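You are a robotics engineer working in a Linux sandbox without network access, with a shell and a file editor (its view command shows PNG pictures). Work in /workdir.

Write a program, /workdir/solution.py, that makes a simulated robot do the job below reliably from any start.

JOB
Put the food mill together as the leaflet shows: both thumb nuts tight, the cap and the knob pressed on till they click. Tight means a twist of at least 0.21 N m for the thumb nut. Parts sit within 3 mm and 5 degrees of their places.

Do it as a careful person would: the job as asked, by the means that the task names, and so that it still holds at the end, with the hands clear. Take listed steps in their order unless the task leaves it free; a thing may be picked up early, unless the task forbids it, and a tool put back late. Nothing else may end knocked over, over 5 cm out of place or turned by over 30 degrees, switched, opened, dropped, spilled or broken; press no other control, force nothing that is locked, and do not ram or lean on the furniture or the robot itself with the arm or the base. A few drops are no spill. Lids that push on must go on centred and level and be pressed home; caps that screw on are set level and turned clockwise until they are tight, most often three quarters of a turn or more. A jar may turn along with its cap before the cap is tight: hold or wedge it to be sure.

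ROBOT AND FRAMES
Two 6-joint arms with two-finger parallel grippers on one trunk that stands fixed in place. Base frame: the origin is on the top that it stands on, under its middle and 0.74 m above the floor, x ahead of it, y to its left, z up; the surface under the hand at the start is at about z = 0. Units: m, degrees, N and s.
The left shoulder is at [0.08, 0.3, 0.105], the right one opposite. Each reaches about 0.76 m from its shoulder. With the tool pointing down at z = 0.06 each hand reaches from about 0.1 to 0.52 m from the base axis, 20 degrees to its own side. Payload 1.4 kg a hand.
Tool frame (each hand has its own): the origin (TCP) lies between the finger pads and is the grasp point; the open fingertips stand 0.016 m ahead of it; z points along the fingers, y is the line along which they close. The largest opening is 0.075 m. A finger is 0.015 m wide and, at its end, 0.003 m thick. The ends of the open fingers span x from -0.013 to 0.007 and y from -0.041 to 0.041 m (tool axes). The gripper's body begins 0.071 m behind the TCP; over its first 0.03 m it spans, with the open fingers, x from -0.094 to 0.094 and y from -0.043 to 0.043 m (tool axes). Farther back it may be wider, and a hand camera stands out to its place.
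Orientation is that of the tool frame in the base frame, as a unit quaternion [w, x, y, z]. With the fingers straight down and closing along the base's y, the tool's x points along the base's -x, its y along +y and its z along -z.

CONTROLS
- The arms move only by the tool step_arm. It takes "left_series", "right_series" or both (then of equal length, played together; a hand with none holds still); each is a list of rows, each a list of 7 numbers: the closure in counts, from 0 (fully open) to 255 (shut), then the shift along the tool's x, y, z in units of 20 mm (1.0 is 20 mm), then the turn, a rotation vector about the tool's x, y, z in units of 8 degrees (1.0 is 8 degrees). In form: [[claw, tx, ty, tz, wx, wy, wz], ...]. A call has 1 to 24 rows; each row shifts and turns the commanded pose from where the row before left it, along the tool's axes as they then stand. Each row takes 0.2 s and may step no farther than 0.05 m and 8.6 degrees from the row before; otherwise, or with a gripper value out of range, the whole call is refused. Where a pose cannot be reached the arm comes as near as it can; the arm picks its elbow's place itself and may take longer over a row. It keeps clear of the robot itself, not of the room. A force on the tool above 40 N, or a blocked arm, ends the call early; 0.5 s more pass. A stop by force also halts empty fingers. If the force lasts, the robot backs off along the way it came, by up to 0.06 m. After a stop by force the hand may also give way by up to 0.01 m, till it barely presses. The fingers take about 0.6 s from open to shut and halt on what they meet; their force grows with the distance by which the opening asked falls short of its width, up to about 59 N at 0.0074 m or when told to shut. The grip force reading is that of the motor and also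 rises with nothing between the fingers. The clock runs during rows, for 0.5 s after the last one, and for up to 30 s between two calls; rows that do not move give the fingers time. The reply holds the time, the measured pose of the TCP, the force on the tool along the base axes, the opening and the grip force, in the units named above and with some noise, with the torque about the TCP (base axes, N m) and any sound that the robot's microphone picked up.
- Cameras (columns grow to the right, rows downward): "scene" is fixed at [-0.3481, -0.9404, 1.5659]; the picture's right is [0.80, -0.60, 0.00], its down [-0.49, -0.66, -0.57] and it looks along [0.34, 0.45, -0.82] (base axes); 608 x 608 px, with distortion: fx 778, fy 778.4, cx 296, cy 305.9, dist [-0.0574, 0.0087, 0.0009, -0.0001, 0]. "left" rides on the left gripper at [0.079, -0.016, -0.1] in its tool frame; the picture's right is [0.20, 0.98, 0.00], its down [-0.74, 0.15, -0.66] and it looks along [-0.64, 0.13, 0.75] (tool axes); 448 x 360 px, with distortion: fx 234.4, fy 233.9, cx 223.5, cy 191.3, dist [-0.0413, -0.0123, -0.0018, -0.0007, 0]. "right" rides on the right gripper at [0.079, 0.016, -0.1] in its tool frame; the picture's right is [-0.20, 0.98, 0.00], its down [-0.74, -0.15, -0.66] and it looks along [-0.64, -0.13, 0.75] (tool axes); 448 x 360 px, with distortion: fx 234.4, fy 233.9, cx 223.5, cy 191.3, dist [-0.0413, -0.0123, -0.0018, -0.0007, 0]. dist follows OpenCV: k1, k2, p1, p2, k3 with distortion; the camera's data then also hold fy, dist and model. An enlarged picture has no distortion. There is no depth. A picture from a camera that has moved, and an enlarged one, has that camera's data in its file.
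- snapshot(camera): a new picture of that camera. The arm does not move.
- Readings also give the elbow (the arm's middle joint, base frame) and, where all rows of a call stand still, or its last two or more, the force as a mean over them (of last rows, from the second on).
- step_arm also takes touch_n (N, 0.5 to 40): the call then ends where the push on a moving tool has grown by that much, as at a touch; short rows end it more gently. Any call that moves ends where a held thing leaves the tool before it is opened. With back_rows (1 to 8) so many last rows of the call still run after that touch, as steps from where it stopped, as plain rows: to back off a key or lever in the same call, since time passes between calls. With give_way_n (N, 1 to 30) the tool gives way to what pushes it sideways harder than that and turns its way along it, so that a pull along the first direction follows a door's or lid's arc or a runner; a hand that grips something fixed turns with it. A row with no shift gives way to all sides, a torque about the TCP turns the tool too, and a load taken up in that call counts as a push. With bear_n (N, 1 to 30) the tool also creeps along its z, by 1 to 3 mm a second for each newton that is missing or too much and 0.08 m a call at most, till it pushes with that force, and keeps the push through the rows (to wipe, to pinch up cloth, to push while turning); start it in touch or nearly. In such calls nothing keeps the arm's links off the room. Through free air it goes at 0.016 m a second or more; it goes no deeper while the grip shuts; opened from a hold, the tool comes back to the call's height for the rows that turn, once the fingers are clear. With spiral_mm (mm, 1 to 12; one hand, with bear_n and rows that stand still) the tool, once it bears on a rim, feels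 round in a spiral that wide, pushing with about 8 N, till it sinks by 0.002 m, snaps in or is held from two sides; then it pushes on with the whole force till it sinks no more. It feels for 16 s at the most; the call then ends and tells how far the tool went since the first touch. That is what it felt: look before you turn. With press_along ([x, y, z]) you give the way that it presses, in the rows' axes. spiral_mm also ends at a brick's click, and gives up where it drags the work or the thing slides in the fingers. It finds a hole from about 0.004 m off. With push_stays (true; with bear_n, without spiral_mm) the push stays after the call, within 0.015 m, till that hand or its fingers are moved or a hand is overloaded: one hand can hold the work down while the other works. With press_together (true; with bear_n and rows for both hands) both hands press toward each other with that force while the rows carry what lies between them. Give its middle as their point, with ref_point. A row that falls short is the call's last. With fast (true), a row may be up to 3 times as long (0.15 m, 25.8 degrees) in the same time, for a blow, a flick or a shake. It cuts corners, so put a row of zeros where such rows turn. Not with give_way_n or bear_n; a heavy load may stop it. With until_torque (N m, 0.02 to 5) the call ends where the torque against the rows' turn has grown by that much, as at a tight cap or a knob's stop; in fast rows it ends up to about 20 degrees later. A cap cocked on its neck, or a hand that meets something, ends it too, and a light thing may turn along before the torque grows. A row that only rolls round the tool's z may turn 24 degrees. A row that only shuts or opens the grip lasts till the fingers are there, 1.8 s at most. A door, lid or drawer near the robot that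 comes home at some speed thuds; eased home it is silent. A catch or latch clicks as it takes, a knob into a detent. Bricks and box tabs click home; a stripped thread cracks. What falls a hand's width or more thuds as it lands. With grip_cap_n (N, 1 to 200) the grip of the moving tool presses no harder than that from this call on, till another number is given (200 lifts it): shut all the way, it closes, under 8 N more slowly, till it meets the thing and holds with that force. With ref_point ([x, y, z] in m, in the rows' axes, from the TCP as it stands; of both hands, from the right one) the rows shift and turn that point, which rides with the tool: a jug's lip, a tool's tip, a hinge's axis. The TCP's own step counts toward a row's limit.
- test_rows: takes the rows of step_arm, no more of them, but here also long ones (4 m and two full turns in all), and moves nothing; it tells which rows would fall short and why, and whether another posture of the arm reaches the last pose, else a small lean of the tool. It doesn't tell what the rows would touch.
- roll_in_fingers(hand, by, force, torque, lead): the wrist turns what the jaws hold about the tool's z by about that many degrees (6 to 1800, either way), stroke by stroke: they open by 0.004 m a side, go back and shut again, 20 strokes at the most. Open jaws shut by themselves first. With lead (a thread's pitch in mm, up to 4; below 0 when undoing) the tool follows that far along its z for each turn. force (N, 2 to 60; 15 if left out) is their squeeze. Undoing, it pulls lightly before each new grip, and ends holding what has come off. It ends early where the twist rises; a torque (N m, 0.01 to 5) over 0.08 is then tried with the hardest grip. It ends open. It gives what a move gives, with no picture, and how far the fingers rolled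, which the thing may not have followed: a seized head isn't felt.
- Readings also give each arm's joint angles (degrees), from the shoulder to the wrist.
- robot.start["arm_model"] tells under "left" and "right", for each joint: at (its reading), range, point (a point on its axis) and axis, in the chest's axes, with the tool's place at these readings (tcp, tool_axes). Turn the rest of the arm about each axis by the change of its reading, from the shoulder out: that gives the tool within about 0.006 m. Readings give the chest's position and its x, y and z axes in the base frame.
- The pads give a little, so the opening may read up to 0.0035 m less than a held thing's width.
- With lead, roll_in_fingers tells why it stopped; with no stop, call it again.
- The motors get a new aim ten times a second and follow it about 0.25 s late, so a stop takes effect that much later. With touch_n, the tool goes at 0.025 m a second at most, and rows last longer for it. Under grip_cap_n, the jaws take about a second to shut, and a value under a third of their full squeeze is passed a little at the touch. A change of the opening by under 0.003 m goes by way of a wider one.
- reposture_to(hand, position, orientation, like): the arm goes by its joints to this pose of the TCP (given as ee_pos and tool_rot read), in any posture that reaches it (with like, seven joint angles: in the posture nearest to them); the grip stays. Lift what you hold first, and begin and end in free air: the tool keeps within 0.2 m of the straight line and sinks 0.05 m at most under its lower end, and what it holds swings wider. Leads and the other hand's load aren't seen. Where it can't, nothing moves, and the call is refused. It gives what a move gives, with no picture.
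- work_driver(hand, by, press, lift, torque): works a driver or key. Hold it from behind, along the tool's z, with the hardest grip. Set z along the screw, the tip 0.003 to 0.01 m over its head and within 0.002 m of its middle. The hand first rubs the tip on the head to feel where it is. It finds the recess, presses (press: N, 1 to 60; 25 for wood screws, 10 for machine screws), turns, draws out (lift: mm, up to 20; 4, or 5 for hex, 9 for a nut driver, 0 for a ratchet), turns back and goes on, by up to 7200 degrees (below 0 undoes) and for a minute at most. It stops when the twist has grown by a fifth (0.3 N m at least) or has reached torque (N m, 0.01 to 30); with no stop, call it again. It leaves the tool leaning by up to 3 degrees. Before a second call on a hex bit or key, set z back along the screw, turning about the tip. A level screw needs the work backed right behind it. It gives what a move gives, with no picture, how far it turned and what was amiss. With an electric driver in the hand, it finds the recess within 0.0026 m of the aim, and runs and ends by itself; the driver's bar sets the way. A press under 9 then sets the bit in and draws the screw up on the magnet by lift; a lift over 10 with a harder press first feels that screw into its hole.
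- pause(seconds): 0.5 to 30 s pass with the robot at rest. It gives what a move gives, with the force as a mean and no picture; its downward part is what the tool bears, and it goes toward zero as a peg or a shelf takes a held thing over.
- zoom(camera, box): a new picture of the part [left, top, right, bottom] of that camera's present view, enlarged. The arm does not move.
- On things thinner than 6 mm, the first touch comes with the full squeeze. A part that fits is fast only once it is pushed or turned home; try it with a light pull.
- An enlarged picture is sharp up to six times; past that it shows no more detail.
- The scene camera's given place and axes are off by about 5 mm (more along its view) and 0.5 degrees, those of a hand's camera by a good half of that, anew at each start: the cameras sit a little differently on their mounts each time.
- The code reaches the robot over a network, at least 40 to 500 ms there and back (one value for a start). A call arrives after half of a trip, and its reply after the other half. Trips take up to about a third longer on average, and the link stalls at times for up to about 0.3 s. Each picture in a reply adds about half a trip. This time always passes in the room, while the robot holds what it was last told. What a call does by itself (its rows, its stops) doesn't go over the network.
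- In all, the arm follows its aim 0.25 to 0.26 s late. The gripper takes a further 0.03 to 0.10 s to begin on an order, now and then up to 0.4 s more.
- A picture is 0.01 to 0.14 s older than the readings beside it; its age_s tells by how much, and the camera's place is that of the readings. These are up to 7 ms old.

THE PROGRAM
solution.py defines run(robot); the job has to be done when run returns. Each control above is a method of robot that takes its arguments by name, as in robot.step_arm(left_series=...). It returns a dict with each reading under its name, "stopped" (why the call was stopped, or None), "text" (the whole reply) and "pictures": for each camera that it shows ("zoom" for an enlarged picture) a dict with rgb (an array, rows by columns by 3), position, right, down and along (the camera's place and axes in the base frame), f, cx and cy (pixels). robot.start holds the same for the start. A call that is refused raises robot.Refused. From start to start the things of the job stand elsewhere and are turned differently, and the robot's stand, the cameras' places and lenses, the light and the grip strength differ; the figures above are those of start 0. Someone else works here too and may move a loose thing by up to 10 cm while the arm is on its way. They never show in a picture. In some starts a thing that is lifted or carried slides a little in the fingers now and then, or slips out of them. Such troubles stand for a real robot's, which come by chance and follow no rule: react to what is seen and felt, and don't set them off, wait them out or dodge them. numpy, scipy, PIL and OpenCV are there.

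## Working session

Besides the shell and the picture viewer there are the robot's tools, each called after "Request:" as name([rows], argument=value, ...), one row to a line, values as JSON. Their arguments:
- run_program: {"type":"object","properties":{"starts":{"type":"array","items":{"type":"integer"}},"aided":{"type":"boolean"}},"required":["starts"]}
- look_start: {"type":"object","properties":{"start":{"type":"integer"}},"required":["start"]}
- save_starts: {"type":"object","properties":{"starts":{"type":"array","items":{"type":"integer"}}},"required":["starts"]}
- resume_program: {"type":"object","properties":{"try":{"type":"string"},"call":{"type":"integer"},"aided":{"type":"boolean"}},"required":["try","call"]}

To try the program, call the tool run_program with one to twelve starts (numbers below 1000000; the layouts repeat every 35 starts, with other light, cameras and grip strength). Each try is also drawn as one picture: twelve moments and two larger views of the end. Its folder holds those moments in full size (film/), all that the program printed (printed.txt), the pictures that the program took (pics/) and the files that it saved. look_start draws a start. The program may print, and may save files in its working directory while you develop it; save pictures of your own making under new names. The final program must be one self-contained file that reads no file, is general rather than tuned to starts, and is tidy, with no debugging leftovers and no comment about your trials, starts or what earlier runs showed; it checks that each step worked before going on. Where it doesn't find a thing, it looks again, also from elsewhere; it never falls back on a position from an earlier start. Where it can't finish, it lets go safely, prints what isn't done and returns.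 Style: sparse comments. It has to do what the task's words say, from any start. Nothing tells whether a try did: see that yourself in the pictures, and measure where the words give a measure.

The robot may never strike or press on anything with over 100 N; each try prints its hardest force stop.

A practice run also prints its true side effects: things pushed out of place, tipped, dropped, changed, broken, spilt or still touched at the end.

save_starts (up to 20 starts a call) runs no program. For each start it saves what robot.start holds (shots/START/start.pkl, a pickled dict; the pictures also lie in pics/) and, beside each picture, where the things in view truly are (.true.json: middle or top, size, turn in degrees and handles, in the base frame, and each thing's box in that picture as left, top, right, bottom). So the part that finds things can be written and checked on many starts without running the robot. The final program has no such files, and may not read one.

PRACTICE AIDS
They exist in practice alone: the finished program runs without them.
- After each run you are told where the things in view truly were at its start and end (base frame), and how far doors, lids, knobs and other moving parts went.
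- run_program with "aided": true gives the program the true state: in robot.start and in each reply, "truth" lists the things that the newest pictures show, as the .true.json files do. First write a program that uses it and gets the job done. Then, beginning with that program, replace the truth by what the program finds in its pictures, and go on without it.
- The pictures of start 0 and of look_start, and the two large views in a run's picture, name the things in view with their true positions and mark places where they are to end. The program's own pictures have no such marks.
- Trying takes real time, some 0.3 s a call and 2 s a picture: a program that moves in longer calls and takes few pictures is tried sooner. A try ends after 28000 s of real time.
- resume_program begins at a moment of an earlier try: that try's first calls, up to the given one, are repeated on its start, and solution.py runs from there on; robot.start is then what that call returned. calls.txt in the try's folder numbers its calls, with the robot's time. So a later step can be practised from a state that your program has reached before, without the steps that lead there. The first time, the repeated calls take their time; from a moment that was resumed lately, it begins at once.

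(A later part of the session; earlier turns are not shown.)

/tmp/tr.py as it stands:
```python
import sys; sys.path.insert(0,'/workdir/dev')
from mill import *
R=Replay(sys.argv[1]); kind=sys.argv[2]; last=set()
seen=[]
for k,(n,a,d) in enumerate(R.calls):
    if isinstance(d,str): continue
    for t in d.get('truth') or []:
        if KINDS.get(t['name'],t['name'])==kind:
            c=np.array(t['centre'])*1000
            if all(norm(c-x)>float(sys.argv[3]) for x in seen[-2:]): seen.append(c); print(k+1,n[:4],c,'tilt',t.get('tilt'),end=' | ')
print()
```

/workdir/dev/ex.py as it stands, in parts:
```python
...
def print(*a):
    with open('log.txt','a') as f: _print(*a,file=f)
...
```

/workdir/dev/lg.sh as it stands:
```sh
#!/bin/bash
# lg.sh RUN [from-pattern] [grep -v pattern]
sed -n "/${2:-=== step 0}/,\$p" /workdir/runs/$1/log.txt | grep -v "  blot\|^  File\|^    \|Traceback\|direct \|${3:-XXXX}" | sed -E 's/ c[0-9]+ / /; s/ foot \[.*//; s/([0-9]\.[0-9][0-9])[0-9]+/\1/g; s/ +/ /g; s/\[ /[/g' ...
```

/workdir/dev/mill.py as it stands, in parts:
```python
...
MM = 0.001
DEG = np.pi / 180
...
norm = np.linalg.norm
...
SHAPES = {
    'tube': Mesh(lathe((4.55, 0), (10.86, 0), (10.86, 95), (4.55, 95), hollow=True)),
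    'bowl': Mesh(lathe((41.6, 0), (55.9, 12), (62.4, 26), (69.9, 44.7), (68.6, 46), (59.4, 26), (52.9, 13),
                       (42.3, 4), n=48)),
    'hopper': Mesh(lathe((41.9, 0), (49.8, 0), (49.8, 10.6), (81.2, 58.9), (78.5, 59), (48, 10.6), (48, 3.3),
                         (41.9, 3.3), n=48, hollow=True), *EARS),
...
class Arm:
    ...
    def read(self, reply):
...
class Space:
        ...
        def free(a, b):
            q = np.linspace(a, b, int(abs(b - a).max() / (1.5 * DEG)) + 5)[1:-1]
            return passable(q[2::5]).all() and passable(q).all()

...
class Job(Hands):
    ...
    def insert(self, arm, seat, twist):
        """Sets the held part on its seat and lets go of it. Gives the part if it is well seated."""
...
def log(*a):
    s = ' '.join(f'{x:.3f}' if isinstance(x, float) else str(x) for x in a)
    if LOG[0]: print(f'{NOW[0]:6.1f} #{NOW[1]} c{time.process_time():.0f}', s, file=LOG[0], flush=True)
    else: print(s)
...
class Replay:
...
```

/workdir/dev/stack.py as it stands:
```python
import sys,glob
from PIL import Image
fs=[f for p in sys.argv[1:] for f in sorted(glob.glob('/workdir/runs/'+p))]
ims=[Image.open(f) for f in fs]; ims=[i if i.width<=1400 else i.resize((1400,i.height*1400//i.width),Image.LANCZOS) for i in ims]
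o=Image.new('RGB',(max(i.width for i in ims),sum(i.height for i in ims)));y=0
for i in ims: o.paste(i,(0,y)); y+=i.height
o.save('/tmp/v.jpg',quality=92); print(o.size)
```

```bash
cd /workdir; W=150 dev/lg.sh 021_start21 "later " "  held" | sed '/=== step 0/q' | head -12; cat > /tmp/mv.py <<'E'
import sys,glob; sys.path.insert(0,'/workdir/dev')
from mill import *
for f in sorted(glob.glob('/workdir/runs/'+sys.argv[1])):
    R=Replay(f.split('/')[-1]); last={}; prev=None
    for k,(n,a,d) in enumerate(R.calls):
        if isinstance(d,str) or 'left_ee_pos' not in d: continue
        now={}
        for t in d.get('truth') or []: now.setdefault(t['name'],[]).append(np.array(t['centre'])*1000)
        hands=[np.array(d[h+'_ee_pos'])*1000 for h in('left','right')]
        for nm,cs in now.items():
            old=last.get(nm,[])
            if len(old)==len(cs):
                for c in cs:
                    j=int(np.argmin([norm(c-o) for o in old])); o=old[j]
                    if norm(c-o)>15 and abs(c[2]-o[2])<18 and min(norm(c-h) for h in hands)>50 and o[2]<70 and (len(cs)>1 or nm not in('thumb nut','spacer tube')): print(f[-2:],k+1,n[:4],nm,o,'->',c,'hand',round(min(norm(o-h) for h in hands)))
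            if len(cs)>=len(old): last[nm]=cs
E
python /tmp/mv.py '021*'
```

```text
 164.8 #83 later knob 0.58 0.58
 164.8 #83 later bush 0.50 0.50
 164.8 #83 later nut 2.88 2.88
 164.8 #83 later nut 12.83 2.03
 204.8 #92 inspect nut 0.78 [0.14 -0.22 0.01] [-1.80 4.57 -1.53] 0.82
 204.8 #92 plan nut 12.25 right False pitch 7.50 False None
 212.9 #97 pregrasp nut 0.02 [-0.85 -0.15 -0. ] [-0.09]
 212.9 #97 TROUBLE the nut is no longer where it was
 212.9 #97 later cap 5.17 5.17
 212.9 #97 === step 0 tube
20 266 step mill hopper [379.  29.  55.] -> [364.  34.  69.] hand 113
21 102 step thumb nut [ 147. -223.    9.] -> [  74. -251.    9.] hand 283
21 217 step catch bowl [ 387. -507.   43.] -> [ 376. -497.   58.] hand 80
21 292 step mill hopper [378.  19.  47.] -> [359.   4.  52.] hand 109
22 239 step mill hopper [378.  18.  47.] -> [359.   1.  51.] hand 105
22 726 step spindle cap [ 147. -427.   11.] -> [ 126. -352.   11.] hand 94
23 221 step catch bowl [ 387. -506.   43.] -> [ 376. -498.   59.] hand 93
23 267 step mill hopper [376.  18.  46.] -> [357.   2.  49.] hand 108
23 270 step mill hopper [357.   2.  49.] -> [348.  -6.  60.] hand 100
24 190 step catch bowl [ 387. -506.   45.] -> [ 374. -498.   60.] hand 91
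24 289 step mill hopper [376.  18.  47.] -> [355.   0.  50.] hand 107
25 241 step mill hopper [370. 373.  47.] -> [345. 370.  53.] hand 104
46 230 step catch bowl [ 389. -508.   43.] -> [ 378. -502.   60.] hand 86
46 275 step mill hopper [376.  18.  47.] -> [357.   0.  50.] hand 103
48 256 step mill hopper [372. 273.  46.] -> [348. 278.  49.] hand 109
48 619 step thumb nut [120. 117.   9.] -> [116. 191.   9.] hand 57
50 239 step catch bowl [ 373. -508.   44.] -> [ 361. -503.   61.] hand 90
50 283 step mill hopper [376.  17.  47.] -> [355.  -1.  49.] hand 108
52 276 step catch bowl [ 383. -503.   41.] -> [ 372. -493.   57.] hand 87
52 328 step mill hopper [378.  19.  47.] -> [360.   5.  49.] hand 103
52 473 step mill hopper [379.  28.  57.] -> [361.  31.  68.] hand 99
53 192 step catch bowl [ 391. -305.   46.] -> [ 384. -300.   63.] hand 85
53 241 step mill hopper [371. 226.  47.] -> [345. 232.  52.] hand 113
70 238 step mill hopper [371. 225.  47.] -> [347. 232.  53.] hand 106
```

```bash
cd /workdir; W=175 dev/lg.sh 021_start20 "=== step 4" "  held\|slid\|measure\|line up\|stack" | head -24; python /tmp/tr.py 021_start20 sieve 6 | cut -c1-600; ls runs/021_start20/fits | grep sieve | tr '\n' ' '
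```

```text
 646.8 #362 === step 4 sieve
 660.5 #369 inspect sieve 0.69 [0.19 -0.05 0.02] [1.75 -0.22 0.22] 0.54
 660.5 #369 plan sieve 1.49 right True pitch 0.00 False None
 667.0 #372 pregrasp sieve 0.72 [-1.21 0.03 0. ] [0.48]
 672.9 #376 at grasp [-0.35 -0.72 -1.59] [0. 0.2 -1.1]
 674.2 #377 gripped 11.20 [-0.56 -0.52 -1.60]
 677.9 #380 in hand sieve 0.78 moved [0.7 0.19 0.89] [-0.38 -0.19 -0.14] [0.01]
 686.3 #383 INJECT sieve [0.06 0.10 0.18]
 687.5 #384 HEARD thud
 687.5 #384 TROUBLE injected
 703.4 #395 inspect sieve 0.45 [0.32 -0.15 0.03] [-3.87 7.47 -7.20] 24.94
 703.4 #395 REFOUND sieve [0.32 -0.15 0.03] sieve [343. -140. 36.] yaw 86.0 tilt 11 z [0.01, 0.05]
 703.4 #395 plan sieve 7.72 right False pitch 22.50 False None
 718.1 #401 pregrasp sieve 0.00 [-7.71 -0.44 -0.01] [0.38]
 718.1 #401 TROUBLE the sieve is no longer where it was
 730.2 #410 inspect sieve 0.46 [0.32 -0.15 0.03] [-0.50 -0.60 1.14] 24.20
 730.2 #410 REFOUND sieve [0.32 -0.15 0.03] sieve [343. -140. 36.] yaw 86.0 tilt 11 z [0.01, 0.05]
 730.2 #410 plan sieve 10.07 right False pitch 22.50 False None
 738.2 #413 pregrasp sieve 0.00 [-6.16 0.57 -0.01] [-0.88]
 738.2 #413 TROUBLE the sieve is no longer where it was
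 749.9 #423 inspect sieve 0.47 [0.32 -0.15 0.04] [-0.32 -0.86 1.77] 22.37
 749.9 #423 REFOUND sieve [0.32 -0.15 0.04] sieve [343. -140. 36.] yaw 86.0 tilt 11 z [0.01, 0.05]
 749.9 #423 plan sieve 10.58 right False pitch 30.00 False [0.32 -0.15 0.04]
 758.0 #426 pregrasp sieve 0.23 [-3.60 3.84 -0.00] [2.02]
1 step [197. -50.  28.] tilt 0 | 378 step [199. -48.  35.] tilt 0 | 379 step [200. -46.  55.] tilt 0 | 382 step [ 327. -118.  188.] tilt 27 | 383 step [ 324. -159.  189.] tilt 23 | 384 step [ 343. -140.   36.] tilt 11 | 506 step [ 341. -131.   39.] tilt 0 | 
0369_inspect_sieve.jpg 0372_pregrasp_sieve.jpg 0380_hand_sieve.jpg 0395_inspect_sieve.jpg 0401_pregrasp_sieve.jpg 0410_inspect_sieve.jpg 0413_pregrasp_sieve.jpg 0423_inspect_sieve.jpg 0426_pregrasp_sieve.jpg 0435_inspect_sieve.jpg 0438_pregrasp_sieve.jpg 0447_inspect_sieve.jpg 0450_pregrasp_sieve.jpg 0460_inspect_sieve.jpg 0463_pregrasp_sieve.jpg 0472_inspect_sieve.jpg 0475_pregrasp_sieve.jpg 0484_inspect_sieve.jpg 0487_pregrasp_sieve.jpg 0496_inspect_sieve.jpg 0499_pregrasp_sieve.jpg 0516_inspect_sieve.jpg 0525_inspect_sieve.jpg 0533_inspect_sieve.jpg 0537_pregrasp_sieve.jpg 0547_inspect_sieve.jpg 0551_pregrasp_sieve.jpg 
```

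```bash
cd /workdir; python dev/stack.py '021_start20/fits/0395*' '021_start20/fits/0401*'  '021_start20/fits/0516*' '021_start20/fits/0547*'; W=120 dev/lg.sh 021_start20 "#499" "  held\|slid\|measure\|line up\|stack\|REFOUND" | head -24
```

```text
(1344, 1432)
 890.1 #499 pregrasp sieve 0.38 [-0.71 -2.58 -0.00] [2.25]
 897.4 #504 at grasp [-0.40 -0.09 2.75] [0.1 0.3 6.7]
 898.6 #505 gripped 0.00 [-0.71 0.00 1.59]
 902.2 #507 TROUBLE the fingers missed the sieve
 914.2 #516 inspect sieve 0.49 [0.32 -0.14 0.03] [5.30 7.67 -3.86] 22.87
 914.2 #516 TROUBLE there is no way to grasp the sieve
 927.0 #525 inspect sieve 0.45 [0.32 -0.14 0.02] [0.77 -0.14 -1.81] 22.93
 927.0 #525 TROUBLE there is no way to grasp the sieve
 938.7 #533 inspect sieve 0.46 [0.32 -0.14 0.03] [-3.68 4.36 4.37] 25.21
 938.7 #533 plan sieve 10.71 left False pitch 22.50 False [0.32 -0.14 0.03]
 953.5 #537 pregrasp sieve 0.22 [-1.72 -3.37 -0.01] [2.38]
 953.5 #537 TROUBLE the sieve is no longer where it was
 969.3 #547 inspect sieve 0.55 [0.32 -0.14 0.03] [-0.17 -0.52 -0.19] 25.64
 969.3 #547 plan sieve 12.94 left False pitch 30.00 False [0.32 -0.14 0.03]
 983.0 #551 pregrasp sieve 0.21 [-0.15 -0.84 -0.00] [1.04]
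 983.0 #551 TROUBLE the sieve is no longer where it was
 983.0 #551 GAVE UP the sieve could not be put on
 988.2 #552 END
```

View /tmp/v.jpg

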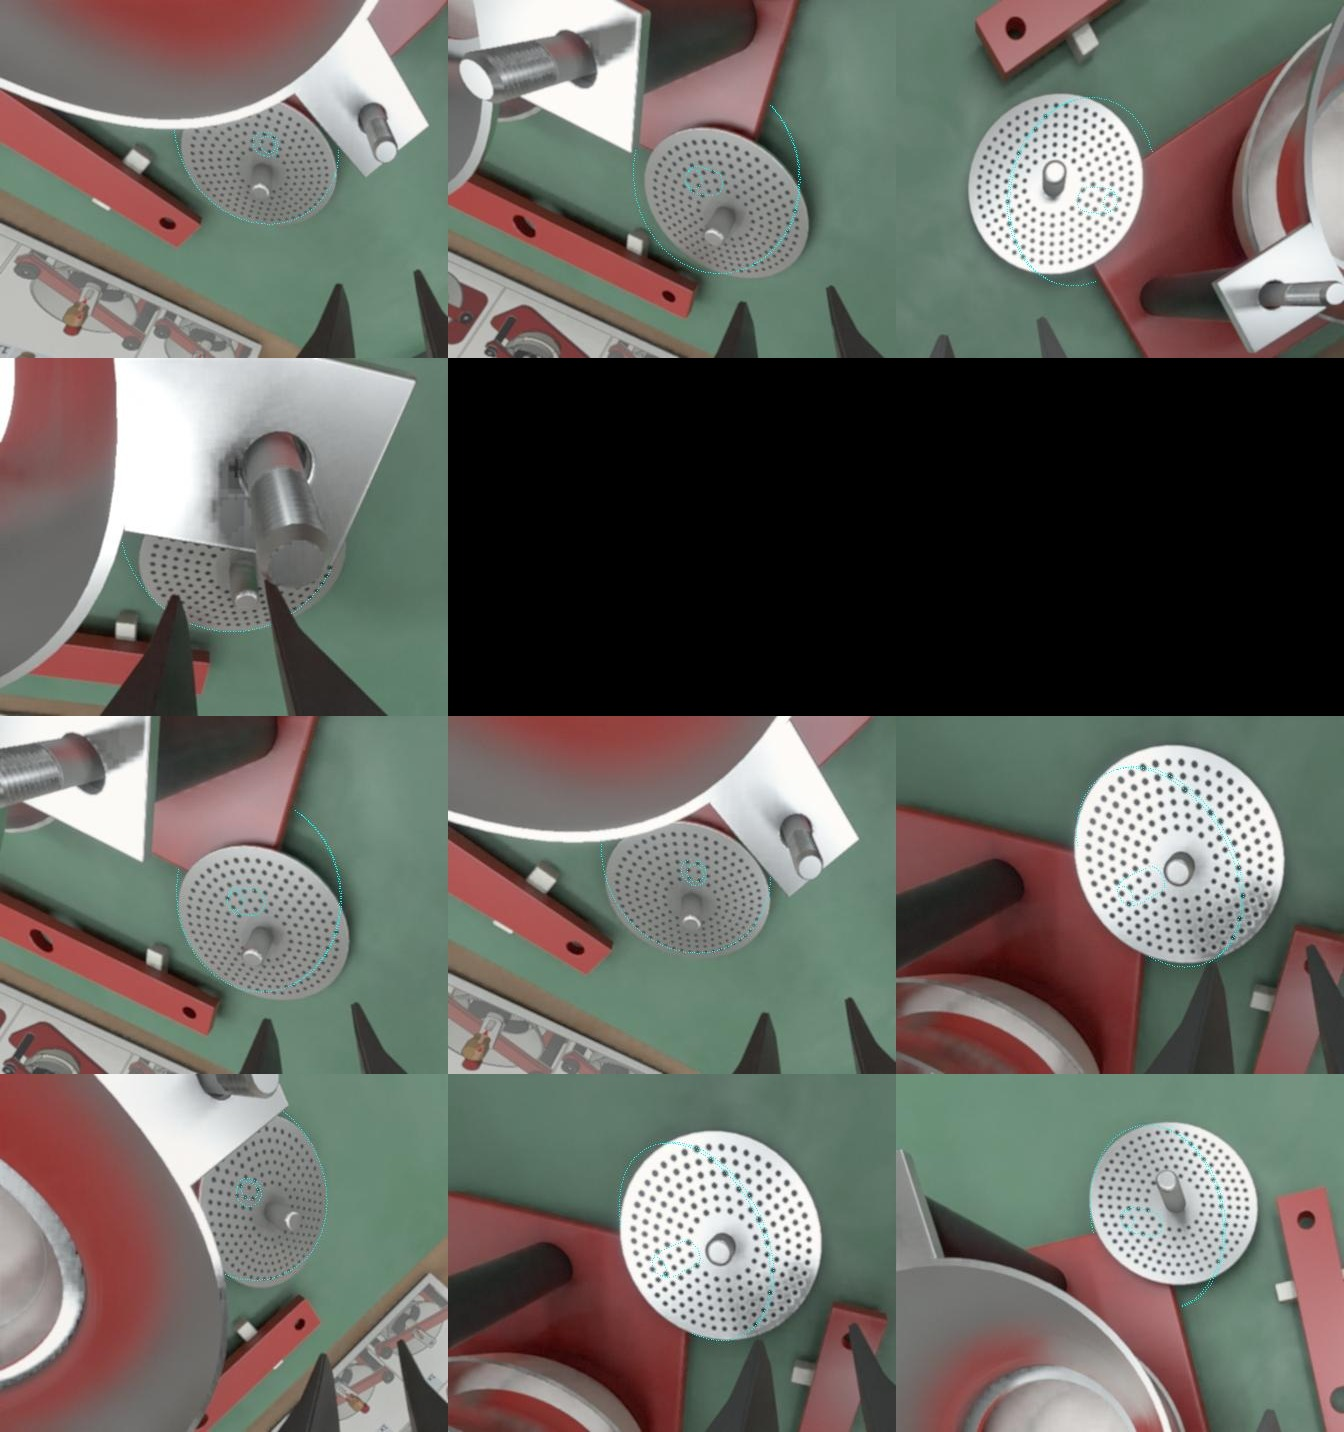

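```bash
cd /workdir; W=140 dev/lg.sh 021_start21 "=== step 5" "  held\|slid\|measure\|line up\|stack" | sed -n 5,30p; python /tmp/tr.py 021_start21 paddle 6 | cut -c1-600; ls runs/021_start21/fits | grep paddle | tr '\n' ' '
```

```text
 735.1 #439 at grasp [0.80 0.71 -1.13] [1.1 -0.1 -0.1]
 736.5 #440 gripped 12.00 [0.71 0.50 -0.67]
 740.1 #443 in hand paddle 0.81 moved [-0.74 -2.62 2.58] [-0.00 2.83 -0.48] [0.24]
 746.4 #446 INJECT paddle [0.01 0.14 0.22]
 747.6 #447 TROUBLE injected
 759.3 #456 inspect paddle 0.10 [0.28 -0.12 0.06] [14.86 -7.53 1.27] 6.37
 776.5 #465 searched paddle look_around 6 [('paddle', 1)]
 803.1 #484 scan paddle [0.37 -0.21 0.11] 0.18 [0.30 -0.32 0.15] 0.17 [0.35 -0.22 0.16] 0.22 [0.35 -0.28 0.16] 0.21 0.24
 803.1 #484 searched paddle look_closely 11 [('paddle', 1)]
 900.3 #529 searched paddle look_around 29 [('paddle', 1)]
 941.1 #547 scan paddle [0.34 -0.07 0.03] 0.77 [0.32 -0.12 0.06] 0.55 [0.35 -0.07 0.03] 0.59 [0.35 -0.08 0.03] 0.45 0.76
 941.1 #547 searched paddle look_closely 34 []
 973.5 #553 inspect paddle 0.76 [0.34 -0.07 0.03] [-0.48 -0.67 1.03] 114.82
 973.5 #553 REFOUND paddle [0.34 -0.07 0.03] paddle [349. -75. 36.] yaw -159.0 tilt 114 z [-0.03, 0.10]
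 973.5 #553 plan paddle 25.36 left False pitch 67.50 False None
1016.4 #560 pregrasp paddle 0.61 [1.18 3.10 -0.14 ] [-5.94]
1020.3 #562 at grasp [-0.21 0.34 -0.19] [-1.1 0.6 0.2]
1021.5 #563 gripped 12.00 [0.68 -0.85 -0.99]
1024.4 #566 in hand paddle 0.69 moved [-2.30 -2.50 -0.94] [12.50 0.86 -5.13] [-2.34]
1030.5 #569 in hand paddle 0.90 moved [0.16 -0.60 0.73] [-12.21 -1.07 5.28] [-2.66]
1058.0 #584 inspect paddle 0.17 [0.31 -0.07 0.05] [4.07 -15.68 -1.02] 89.85
1101.5 #602 searched paddle look_around 10 [('paddle', 1)]
1139.9 #624 scan paddle [0.37 -0.25 0.15] 0.22 [0.37 -0.24 0.15] 0.22 [0.35 -0.26 0.15] 0.19 [0.38 -0.25 0.14] 0.26 0.25
1139.9 #624 searched paddle look_closely 15 [('paddle', 1)]
1246.1 #670 searched paddle look_around 32 [('paddle', 1)]
1280.2 #686 scan paddle [0.32 -0.06 0.03] 0.73 [0.31 -0.12 0.06] 0.40 [0.31 -0.12 0.05] 0.38 [0.32 -0.06 0.03] 0.48 0.73
1 step [125.  72.  44.] tilt 5 | 442 step [122.  60.  64.] tilt 4 | 445 step [121.  46.  79.] tilt 1 | 446 step [ 275. -116.  196.] tilt 12 | 447 step [349. -75.  36.] tilt 114 | 565 step [349. -53.  46.] tilt 113 | 567 step [307. -58. 108.] tilt 89 | 568 step [308. -59.  83.] tilt 89 | 570 step [309. -57.  60.] tilt 89 | 574 step [315. -60.  37.] tilt 116 | 575 step [323. -63.  36.] tilt 114 | 708 step [315. -39.  47.] tilt 112 | 710 step [308. -56.  80.] tilt 89 | 712 step [307. -54.  60.] tilt 89 | 715 step [309. -70.  36.] tilt 114 | 846 step [303. -67.  42.] tilt 113 | 847 step [305. -50.
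0429_inspect_paddle.jpg 0434_pregrasp_paddle.jpg 0443_hand_paddle.jpg 0456_inspect_paddle.jpg 0553_inspect_paddle.jpg 0560_pregrasp_paddle.jpg 0566_hand_paddle.jpg 0569_hand_paddle.jpg 0584_inspect_paddle.jpg 0694_inspect_paddle.jpg 0701_pregrasp_paddle.jpg 0709_hand_paddle.jpg 0711_hand_paddle.jpg 0725_inspect_paddle.jpg 0833_inspect_paddle.jpg 0839_pregrasp_paddle.jpg 0848_hand_paddle.jpg 0850_hand_paddle.jpg 0861_inspect_paddle.jpg 0973_inspect_paddle.jpg 0979_pregrasp_paddle.jpg 0988_hand_paddle.jpg 0991_hand_paddle.jpg 1004_inspect_paddle.jpg 1119_inspect_paddle.jpg 1126_pregrasp_paddle.jpg 1135_hand_paddle.jpg 1137_hand_paddle.jpg 1152_inspect_paddle.jpg 1263_inspect_paddle.jpg 1269_pregrasp_paddle.jpg 1278_hand_paddle.jpg 1281_hand_paddle.jpg 
```

```bash
cd /workdir; sed -n '/^def blade/,/^def /p' src/20_shapes.py; grep -n "heart" src/20_shapes.py; python - <<'E'
import sys; sys.path.insert(0,'/workdir/dev')
from mill import *
m=SHAPES['paddle']; print(m.heart/MM, m.middle/MM)
P=m.points
for cz in (m.heart[2],0.02,0.03):
  print('cz',round(cz,3))
  for az in range(0,180,15):
    d=lambda t:np.array([np.sin(t)*np.cos(az*DEG),np.sin(t)*np.sin(az*DEG),-np.cos(t)])
    h=np.array([((P-[0,0,cz])@d(t*DEG)).max() for t in range(0,181,2)])
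    mx=[2*i for i in range(1,90) if h[i]>h[i-1] and h[i]>=h[i+1]]; mn=[2*i for i in range(1,90) if h[i]<h[i-1] and h[i]<=h[i+1]]
    print('  ',az,'peaks',mx,'rests',mn)
E
```

```text
def blade(start):
    return loft(*[move(turn(2, (start + 120 * t) * DEG) @ rise(0.3 + 15.7 * t),
                       [[9, 0, 0], [9, 0, 3.2], [43, 0, 3.2], [43, 0, 0]]) for t in np.linspace(0, 1, 13)])


def jaw(side, width, pad=False):
24:        self.heart = self.areas @ self.points[self.faces].mean(1) / self.areas.sum()
[ 0.    -0.    18.106] [ 0.   0.  43.7]
cz 0.018
   0 peaks [68, 178] rests [116]
   15 peaks [68, 178] rests [116]
   30 peaks [72, 178] rests [116]
   45 peaks [74, 178] rests [118]
   60 peaks [76, 178] rests [118]
   75 peaks [78, 178] rests [118]
   90 peaks [82, 178] rests [120]
   105 peaks [84, 178] rests [120]
   120 peaks [88, 92, 178] rests [90, 120]
   135 peaks [88, 92, 178] rests [90, 120]
   150 peaks [64, 92, 178] rests [90, 116]
   165 peaks [66, 178] rests [114]
cz 0.02
   0 peaks [66, 178] rests [116]
   15 peaks [66, 178] rests [116]
   30 peaks [70, 178] rests [116]
   45 peaks [72, 178] rests [118]
   60 peaks [74, 178] rests [118]
   75 peaks [76, 178] rests [118]
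   90 peaks [80, 178] rests [120]
   105 peaks [82, 178] rests [120]
   120 peaks [84, 178] rests [120]
   135 peaks [84, 178] rests [120]
   150 peaks [62, 178] rests [116]
   165 peaks [64, 178] rests [114]
cz 0.03
   0 peaks [56, 178] rests [116]
   15 peaks [56, 178] rests [116]
   30 peaks [58, 178] rests [116]
   45 peaks [60, 178] rests [118]
   60 peaks [62, 178] rests [118]
   75 peaks [64, 178] rests [118]
   90 peaks [68, 178] rests [120]
   105 peaks [68, 178] rests [120]
   120 peaks [72, 178] rests [120]
   135 peaks [46, 72, 178] rests [54, 120]
   150 peaks [52, 178] rests [116]
   165 peaks [54, 178] rests [114]
```

```bash
cd /workdir; grep -h "TRUE \(paddle\|sieve\|bush\|hopper\|bridge\|bowl\)" runs/021*/log.txt | sed -E 's/.*TRUE //; s/ yaw [-0-9.]+//; s/ z .*//; s/ +/ /g; s/\.//g' | sort | tr '\n' ';' | sed -E 's/(paddle|sieve|bush|hopper|bridge|bowl) \[ ?/\1[/g' | fold -w 2000; echo; W=130 dev/lg.sh 021_start52 "=== step 6" "  held\|stack" | sed '/=== step 7/q' | head -34
```

```text
bowl[256 -262 52] tilt 1;bowl[257 -262 51] tilt 0;bowl[257 -262 51] tilt 0;bowl[257 -262 51] tilt 0;bowl[257 -262 51] tilt 0;bowl[257 -262 51] tilt 0;bowl[258 -262 51] tilt 0;bowl[258 -262 51] tilt 0;bowl[257 -12 51] tilt 0;bowl[257 -62 51] tilt 0;bowl[257 -62 51] tilt 0;bowl[257 87 52] tilt 1;bridge[256 -263 132] tilt 0;bridge[256 -263 132] tilt 0;bridge[257 -261 132] tilt 0;bridge[257 -263 132] tilt 0;bridge[259 -261 132] tilt 0;bridge[256 -61 132] tilt 0;bridge[257 -13 132] tilt 0;bridge[257 -62 132] tilt 0;bridge[258 88 132] tilt 0;bush[254 -261 113] tilt 180;bush[254 -261 113] tilt 180;bush[255 -264 113] tilt 0;bush[256 -260 113] tilt 0;bush[256 -264 113] tilt 0;bush[258 -258 113] tilt 0;bush[255 -62 113] tilt 0;bush[256 89 113] tilt 180;bush[257 -59 113] tilt 180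;bush[258 -11 113] tilt 0;hopper[256 -262 98] tilt 0;hopper[257 -261 98] tilt 0;hopper[257 -261 98] tilt 0;hopper[257 -262 98] tilt 0;hopper[257 -262 98] tilt 0;hopper[257 -262 98] tilt 0;hopper[258 -262 98] tilt 0;hopper[258 -262 98] tilt 0;hopper[255 -63 98] tilt 0;hopper[257 -61 98] tilt 0;hopper[258 -11 98] tilt 0;hopper[258 89 98] tilt 0;paddle[254 -261 117] tilt 0;paddle[254 -261 117] tilt 0;paddle[256 -263 117] tilt 0;paddle[256 -265 117] tilt 0;paddle[257 -259 117] tilt 0;paddle[257 -260 117] tilt 0;paddle[254 -62 117] tilt 0;paddle[257 -59 117] tilt 0;paddle[257 91 117] tilt 0;paddle[260 -11 117] tilt 0;sieve[255 -262 83] tilt 0;sieve[256 -262 83] tilt 0;sieve[256 -262 83] tilt 0;sieve[256 -264 83] tilt 0;sieve[257 -262 83] tilt 0;sieve[258 -260 83] tilt 0;sieve[258 -264 83] tilt 0;sieve[256 -63 83] tilt 0;sieve[257 -60 83] tilt 0;sieve[257 90 83] tilt 0;sieve[259 -12 83] tilt 0;
1176.4 #676 === step 6 bush
1203.4 #687 inspect bush 0.80 [0.35 -0.70 0.01] [-1.32 -1.66 2.29] 1.49
1203.4 #687 ground [3.73 3.73]
1203.4 #687 plan bush 3.25 right True pitch 15.00 False None
1211.0 #690 pregrasp bush 0.72 [0.01 -0.17 0.01] [4.18]
1219.0 #695 at grasp [-0.67 2.03 3.00] [2.7 -2.3 7.4]
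1220.7 #696 gripped 22.70 [-4.27 -0.37 2.22]
1224.5 #699 in hand bush 0.81 moved [-1.87 0.37 1.56] [0.92 -1.38 -0.15] [0.43]
1237.2 #706 measure bush [1, 1, 1] 0.88 0.80 moved [-0.61 1.24 0.95] [-0.83 2.13 0.03] st [0.7 0.5 -1.2]
1241.3 #710 measure bush [1, 1, 1] 0.87 0.81 moved [0.14 -0.06 -0.18] [-0.19 0.02 -0.00] st [0.4 1.8 -1.2]
1246.8 #713 line up 1.64 [3.03] settled 0.26
1249.5 #714 slid 54.00 52.15 3.40 [0.5 0. 0.5]
1251.6 #715 slid 44.15 42.65 3.18 [1.5 -0.7 0.5]
1253.9 #716 slid 27.18 39.12 2.43 [-1.3 -2.2 13.7]
1259.4 #717 rubbed 39.12 39.25 1.93 [2.2 0. 7.4]
1261.8 #718 slid 21.05 38.81 2.78 [-2.2 0.3 17.7]
1267.3 #719 rubbed 38.81 39.48 2.50 [-2.4 -1. 5.4]
1270.0 #720 slid 21.47 39.14 3.08 [-2.1 -2.1 17.2]
1275.5 #721 rubbed 39.14 39.63 2.70 [-3.9 -1.4 4.5]
1275.5 #724 measure bush [1, 1, 1] 0.90 0.79 moved [-0.33 0.17 0.26] [0.06 0.31 0.01] st [0.5 2.2 -1.1]
1275.5 #724 reached 39.68
1283.3 #729 measure bush [1, 1, 1] 0.85 0.80 moved [0.85 0.3 -0.20] [0.49 0.15 -0.35] st [0.3 2.1 -1.2]
1288.9 #731 line up 4.25 [1.07] settled 0.70
1288.9 #734 measure bush [1, 1, 1] 0.85 0.79 moved [-0.36 -0.50 0.04] [-0.04 -0.21 0.32] st [0.1 1.6 -1. ]
1292.7 #735 line up 1.00 [2.78] settled 0.65
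1295.2 #736 slid 54.00 51.59 3.48 [1.7 0.2 1. ]
1297.3 #737 slid 43.27 40.90 2.37 [1.1 0.5 1.8]
1299.9 #738 slid 24.03 38.98 2.70 [-2.3 -1.2 15.4]
1305.4 #739 rubbed 38.98 39.17 2.42 [1.5 0.7 7. ]
1307.8 #740 slid 20.90 39.02 2.90 [-2. 0.4 18.5]
1313.3 #741 rubbed 39.02 39.42 2.70 [1. 1.7 5.5]
1315.8 #742 slid 21.36 39.04 3.06 [-1.6 1.3 18. ]
1321.2 #743 rubbed 39.04 39.30 2.11 [2.1 1.7 7.1]
1321.2 #746 measure bush [1, 1, 1] 0.78 0.81 moved [0.11 0.16 0.00] [0.1 0.19 -0.04] st [0.3 1.8 -1.1]
```

```bash
cd /workdir; cat > /tmp/sl.py <<'E'
import glob,re,sys,numpy as np
D={}
for f in sorted(glob.glob('runs/02*/log.txt')+glob.glob('runs/018*/log.txt')):
    L=open(f).read().split('\n'); kind=None
    for a,b,c in zip(L,L[1:],L[2:]):
        if '=== step' in a: kind=a.split()[-1]
        if ' line up ' in a and ' slid ' in b:
            x=b.split(' slid ')[1].replace('[',' ').replace(']',' ').split(); x=[float(v) for v in x]
            D.setdefault(kind,[]).append((x[2],x[1]-x[0],x[5]))
for k,v in D.items():
    v=np.array(v); free=v[:,1]<4.5
    print(k,len(v),'first-slide free',free.sum(),'beside(free)',np.round(np.percentile(v[free,0],[25,50,75,95]),1),'beside(stuck)',np.round(v[~free,0],1)[:14])
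E
python /tmp/sl.py
```

```text
tube 38 first-slide free 38 beside(free) [0.7 0.9 1.1 1.3] beside(stuck) []
bowl 19 first-slide free 19 beside(free) [0.6 1.3 1.7 2.7] beside(stuck) []
hopper 29 first-slide free 16 beside(free) [1.9 2.3 2.8 3.6] beside(stuck) [16.4 21.7 21.7 16.6 17.6 13.2  3.5  3.3  2.8  2.9  2.5  2.7  3. ]
sieve 17 first-slide free 17 beside(free) [1.1 1.3 1.5 1.9] beside(stuck) []
paddle 23 first-slide free 10 beside(free) [0.6 0.8 0.9 2. ] beside(stuck) [33.7 33.9 30.2 26.3 37.5 38.   0.6  1.4  2.9  2.2  1.3  1.2  2.2]
bush 22 first-slide free 22 beside(free) [0.8 1.9 2.5 3.6] beside(stuck) []
bridge 19 first-slide free 12 beside(free) [0.6 0.9 1.1 1.3] beside(stuck) [0.9 2.6 1.8 1.9 1.3 3.5 3.9]
nut 76 first-slide free 18 beside(free) [0.6 0.9 1.2 1.4] beside(stuck) [0.8 0.4 2.3 2.5 0.9 1.6 1.9 1.2 1.6 1.3 2.4 0.8 1.  2.4]
crank 9 first-slide free 9 beside(free) [1.2 1.3 1.6 1.9] beside(stuck) []
knob 7 first-slide free 6 beside(free) [0.7 1.  1.3 1.8] beside(stuck) [0.7]
cap 4 first-slide free 4 beside(free) [0.5 0.7 1.  1. ] beside(stuck) []
```

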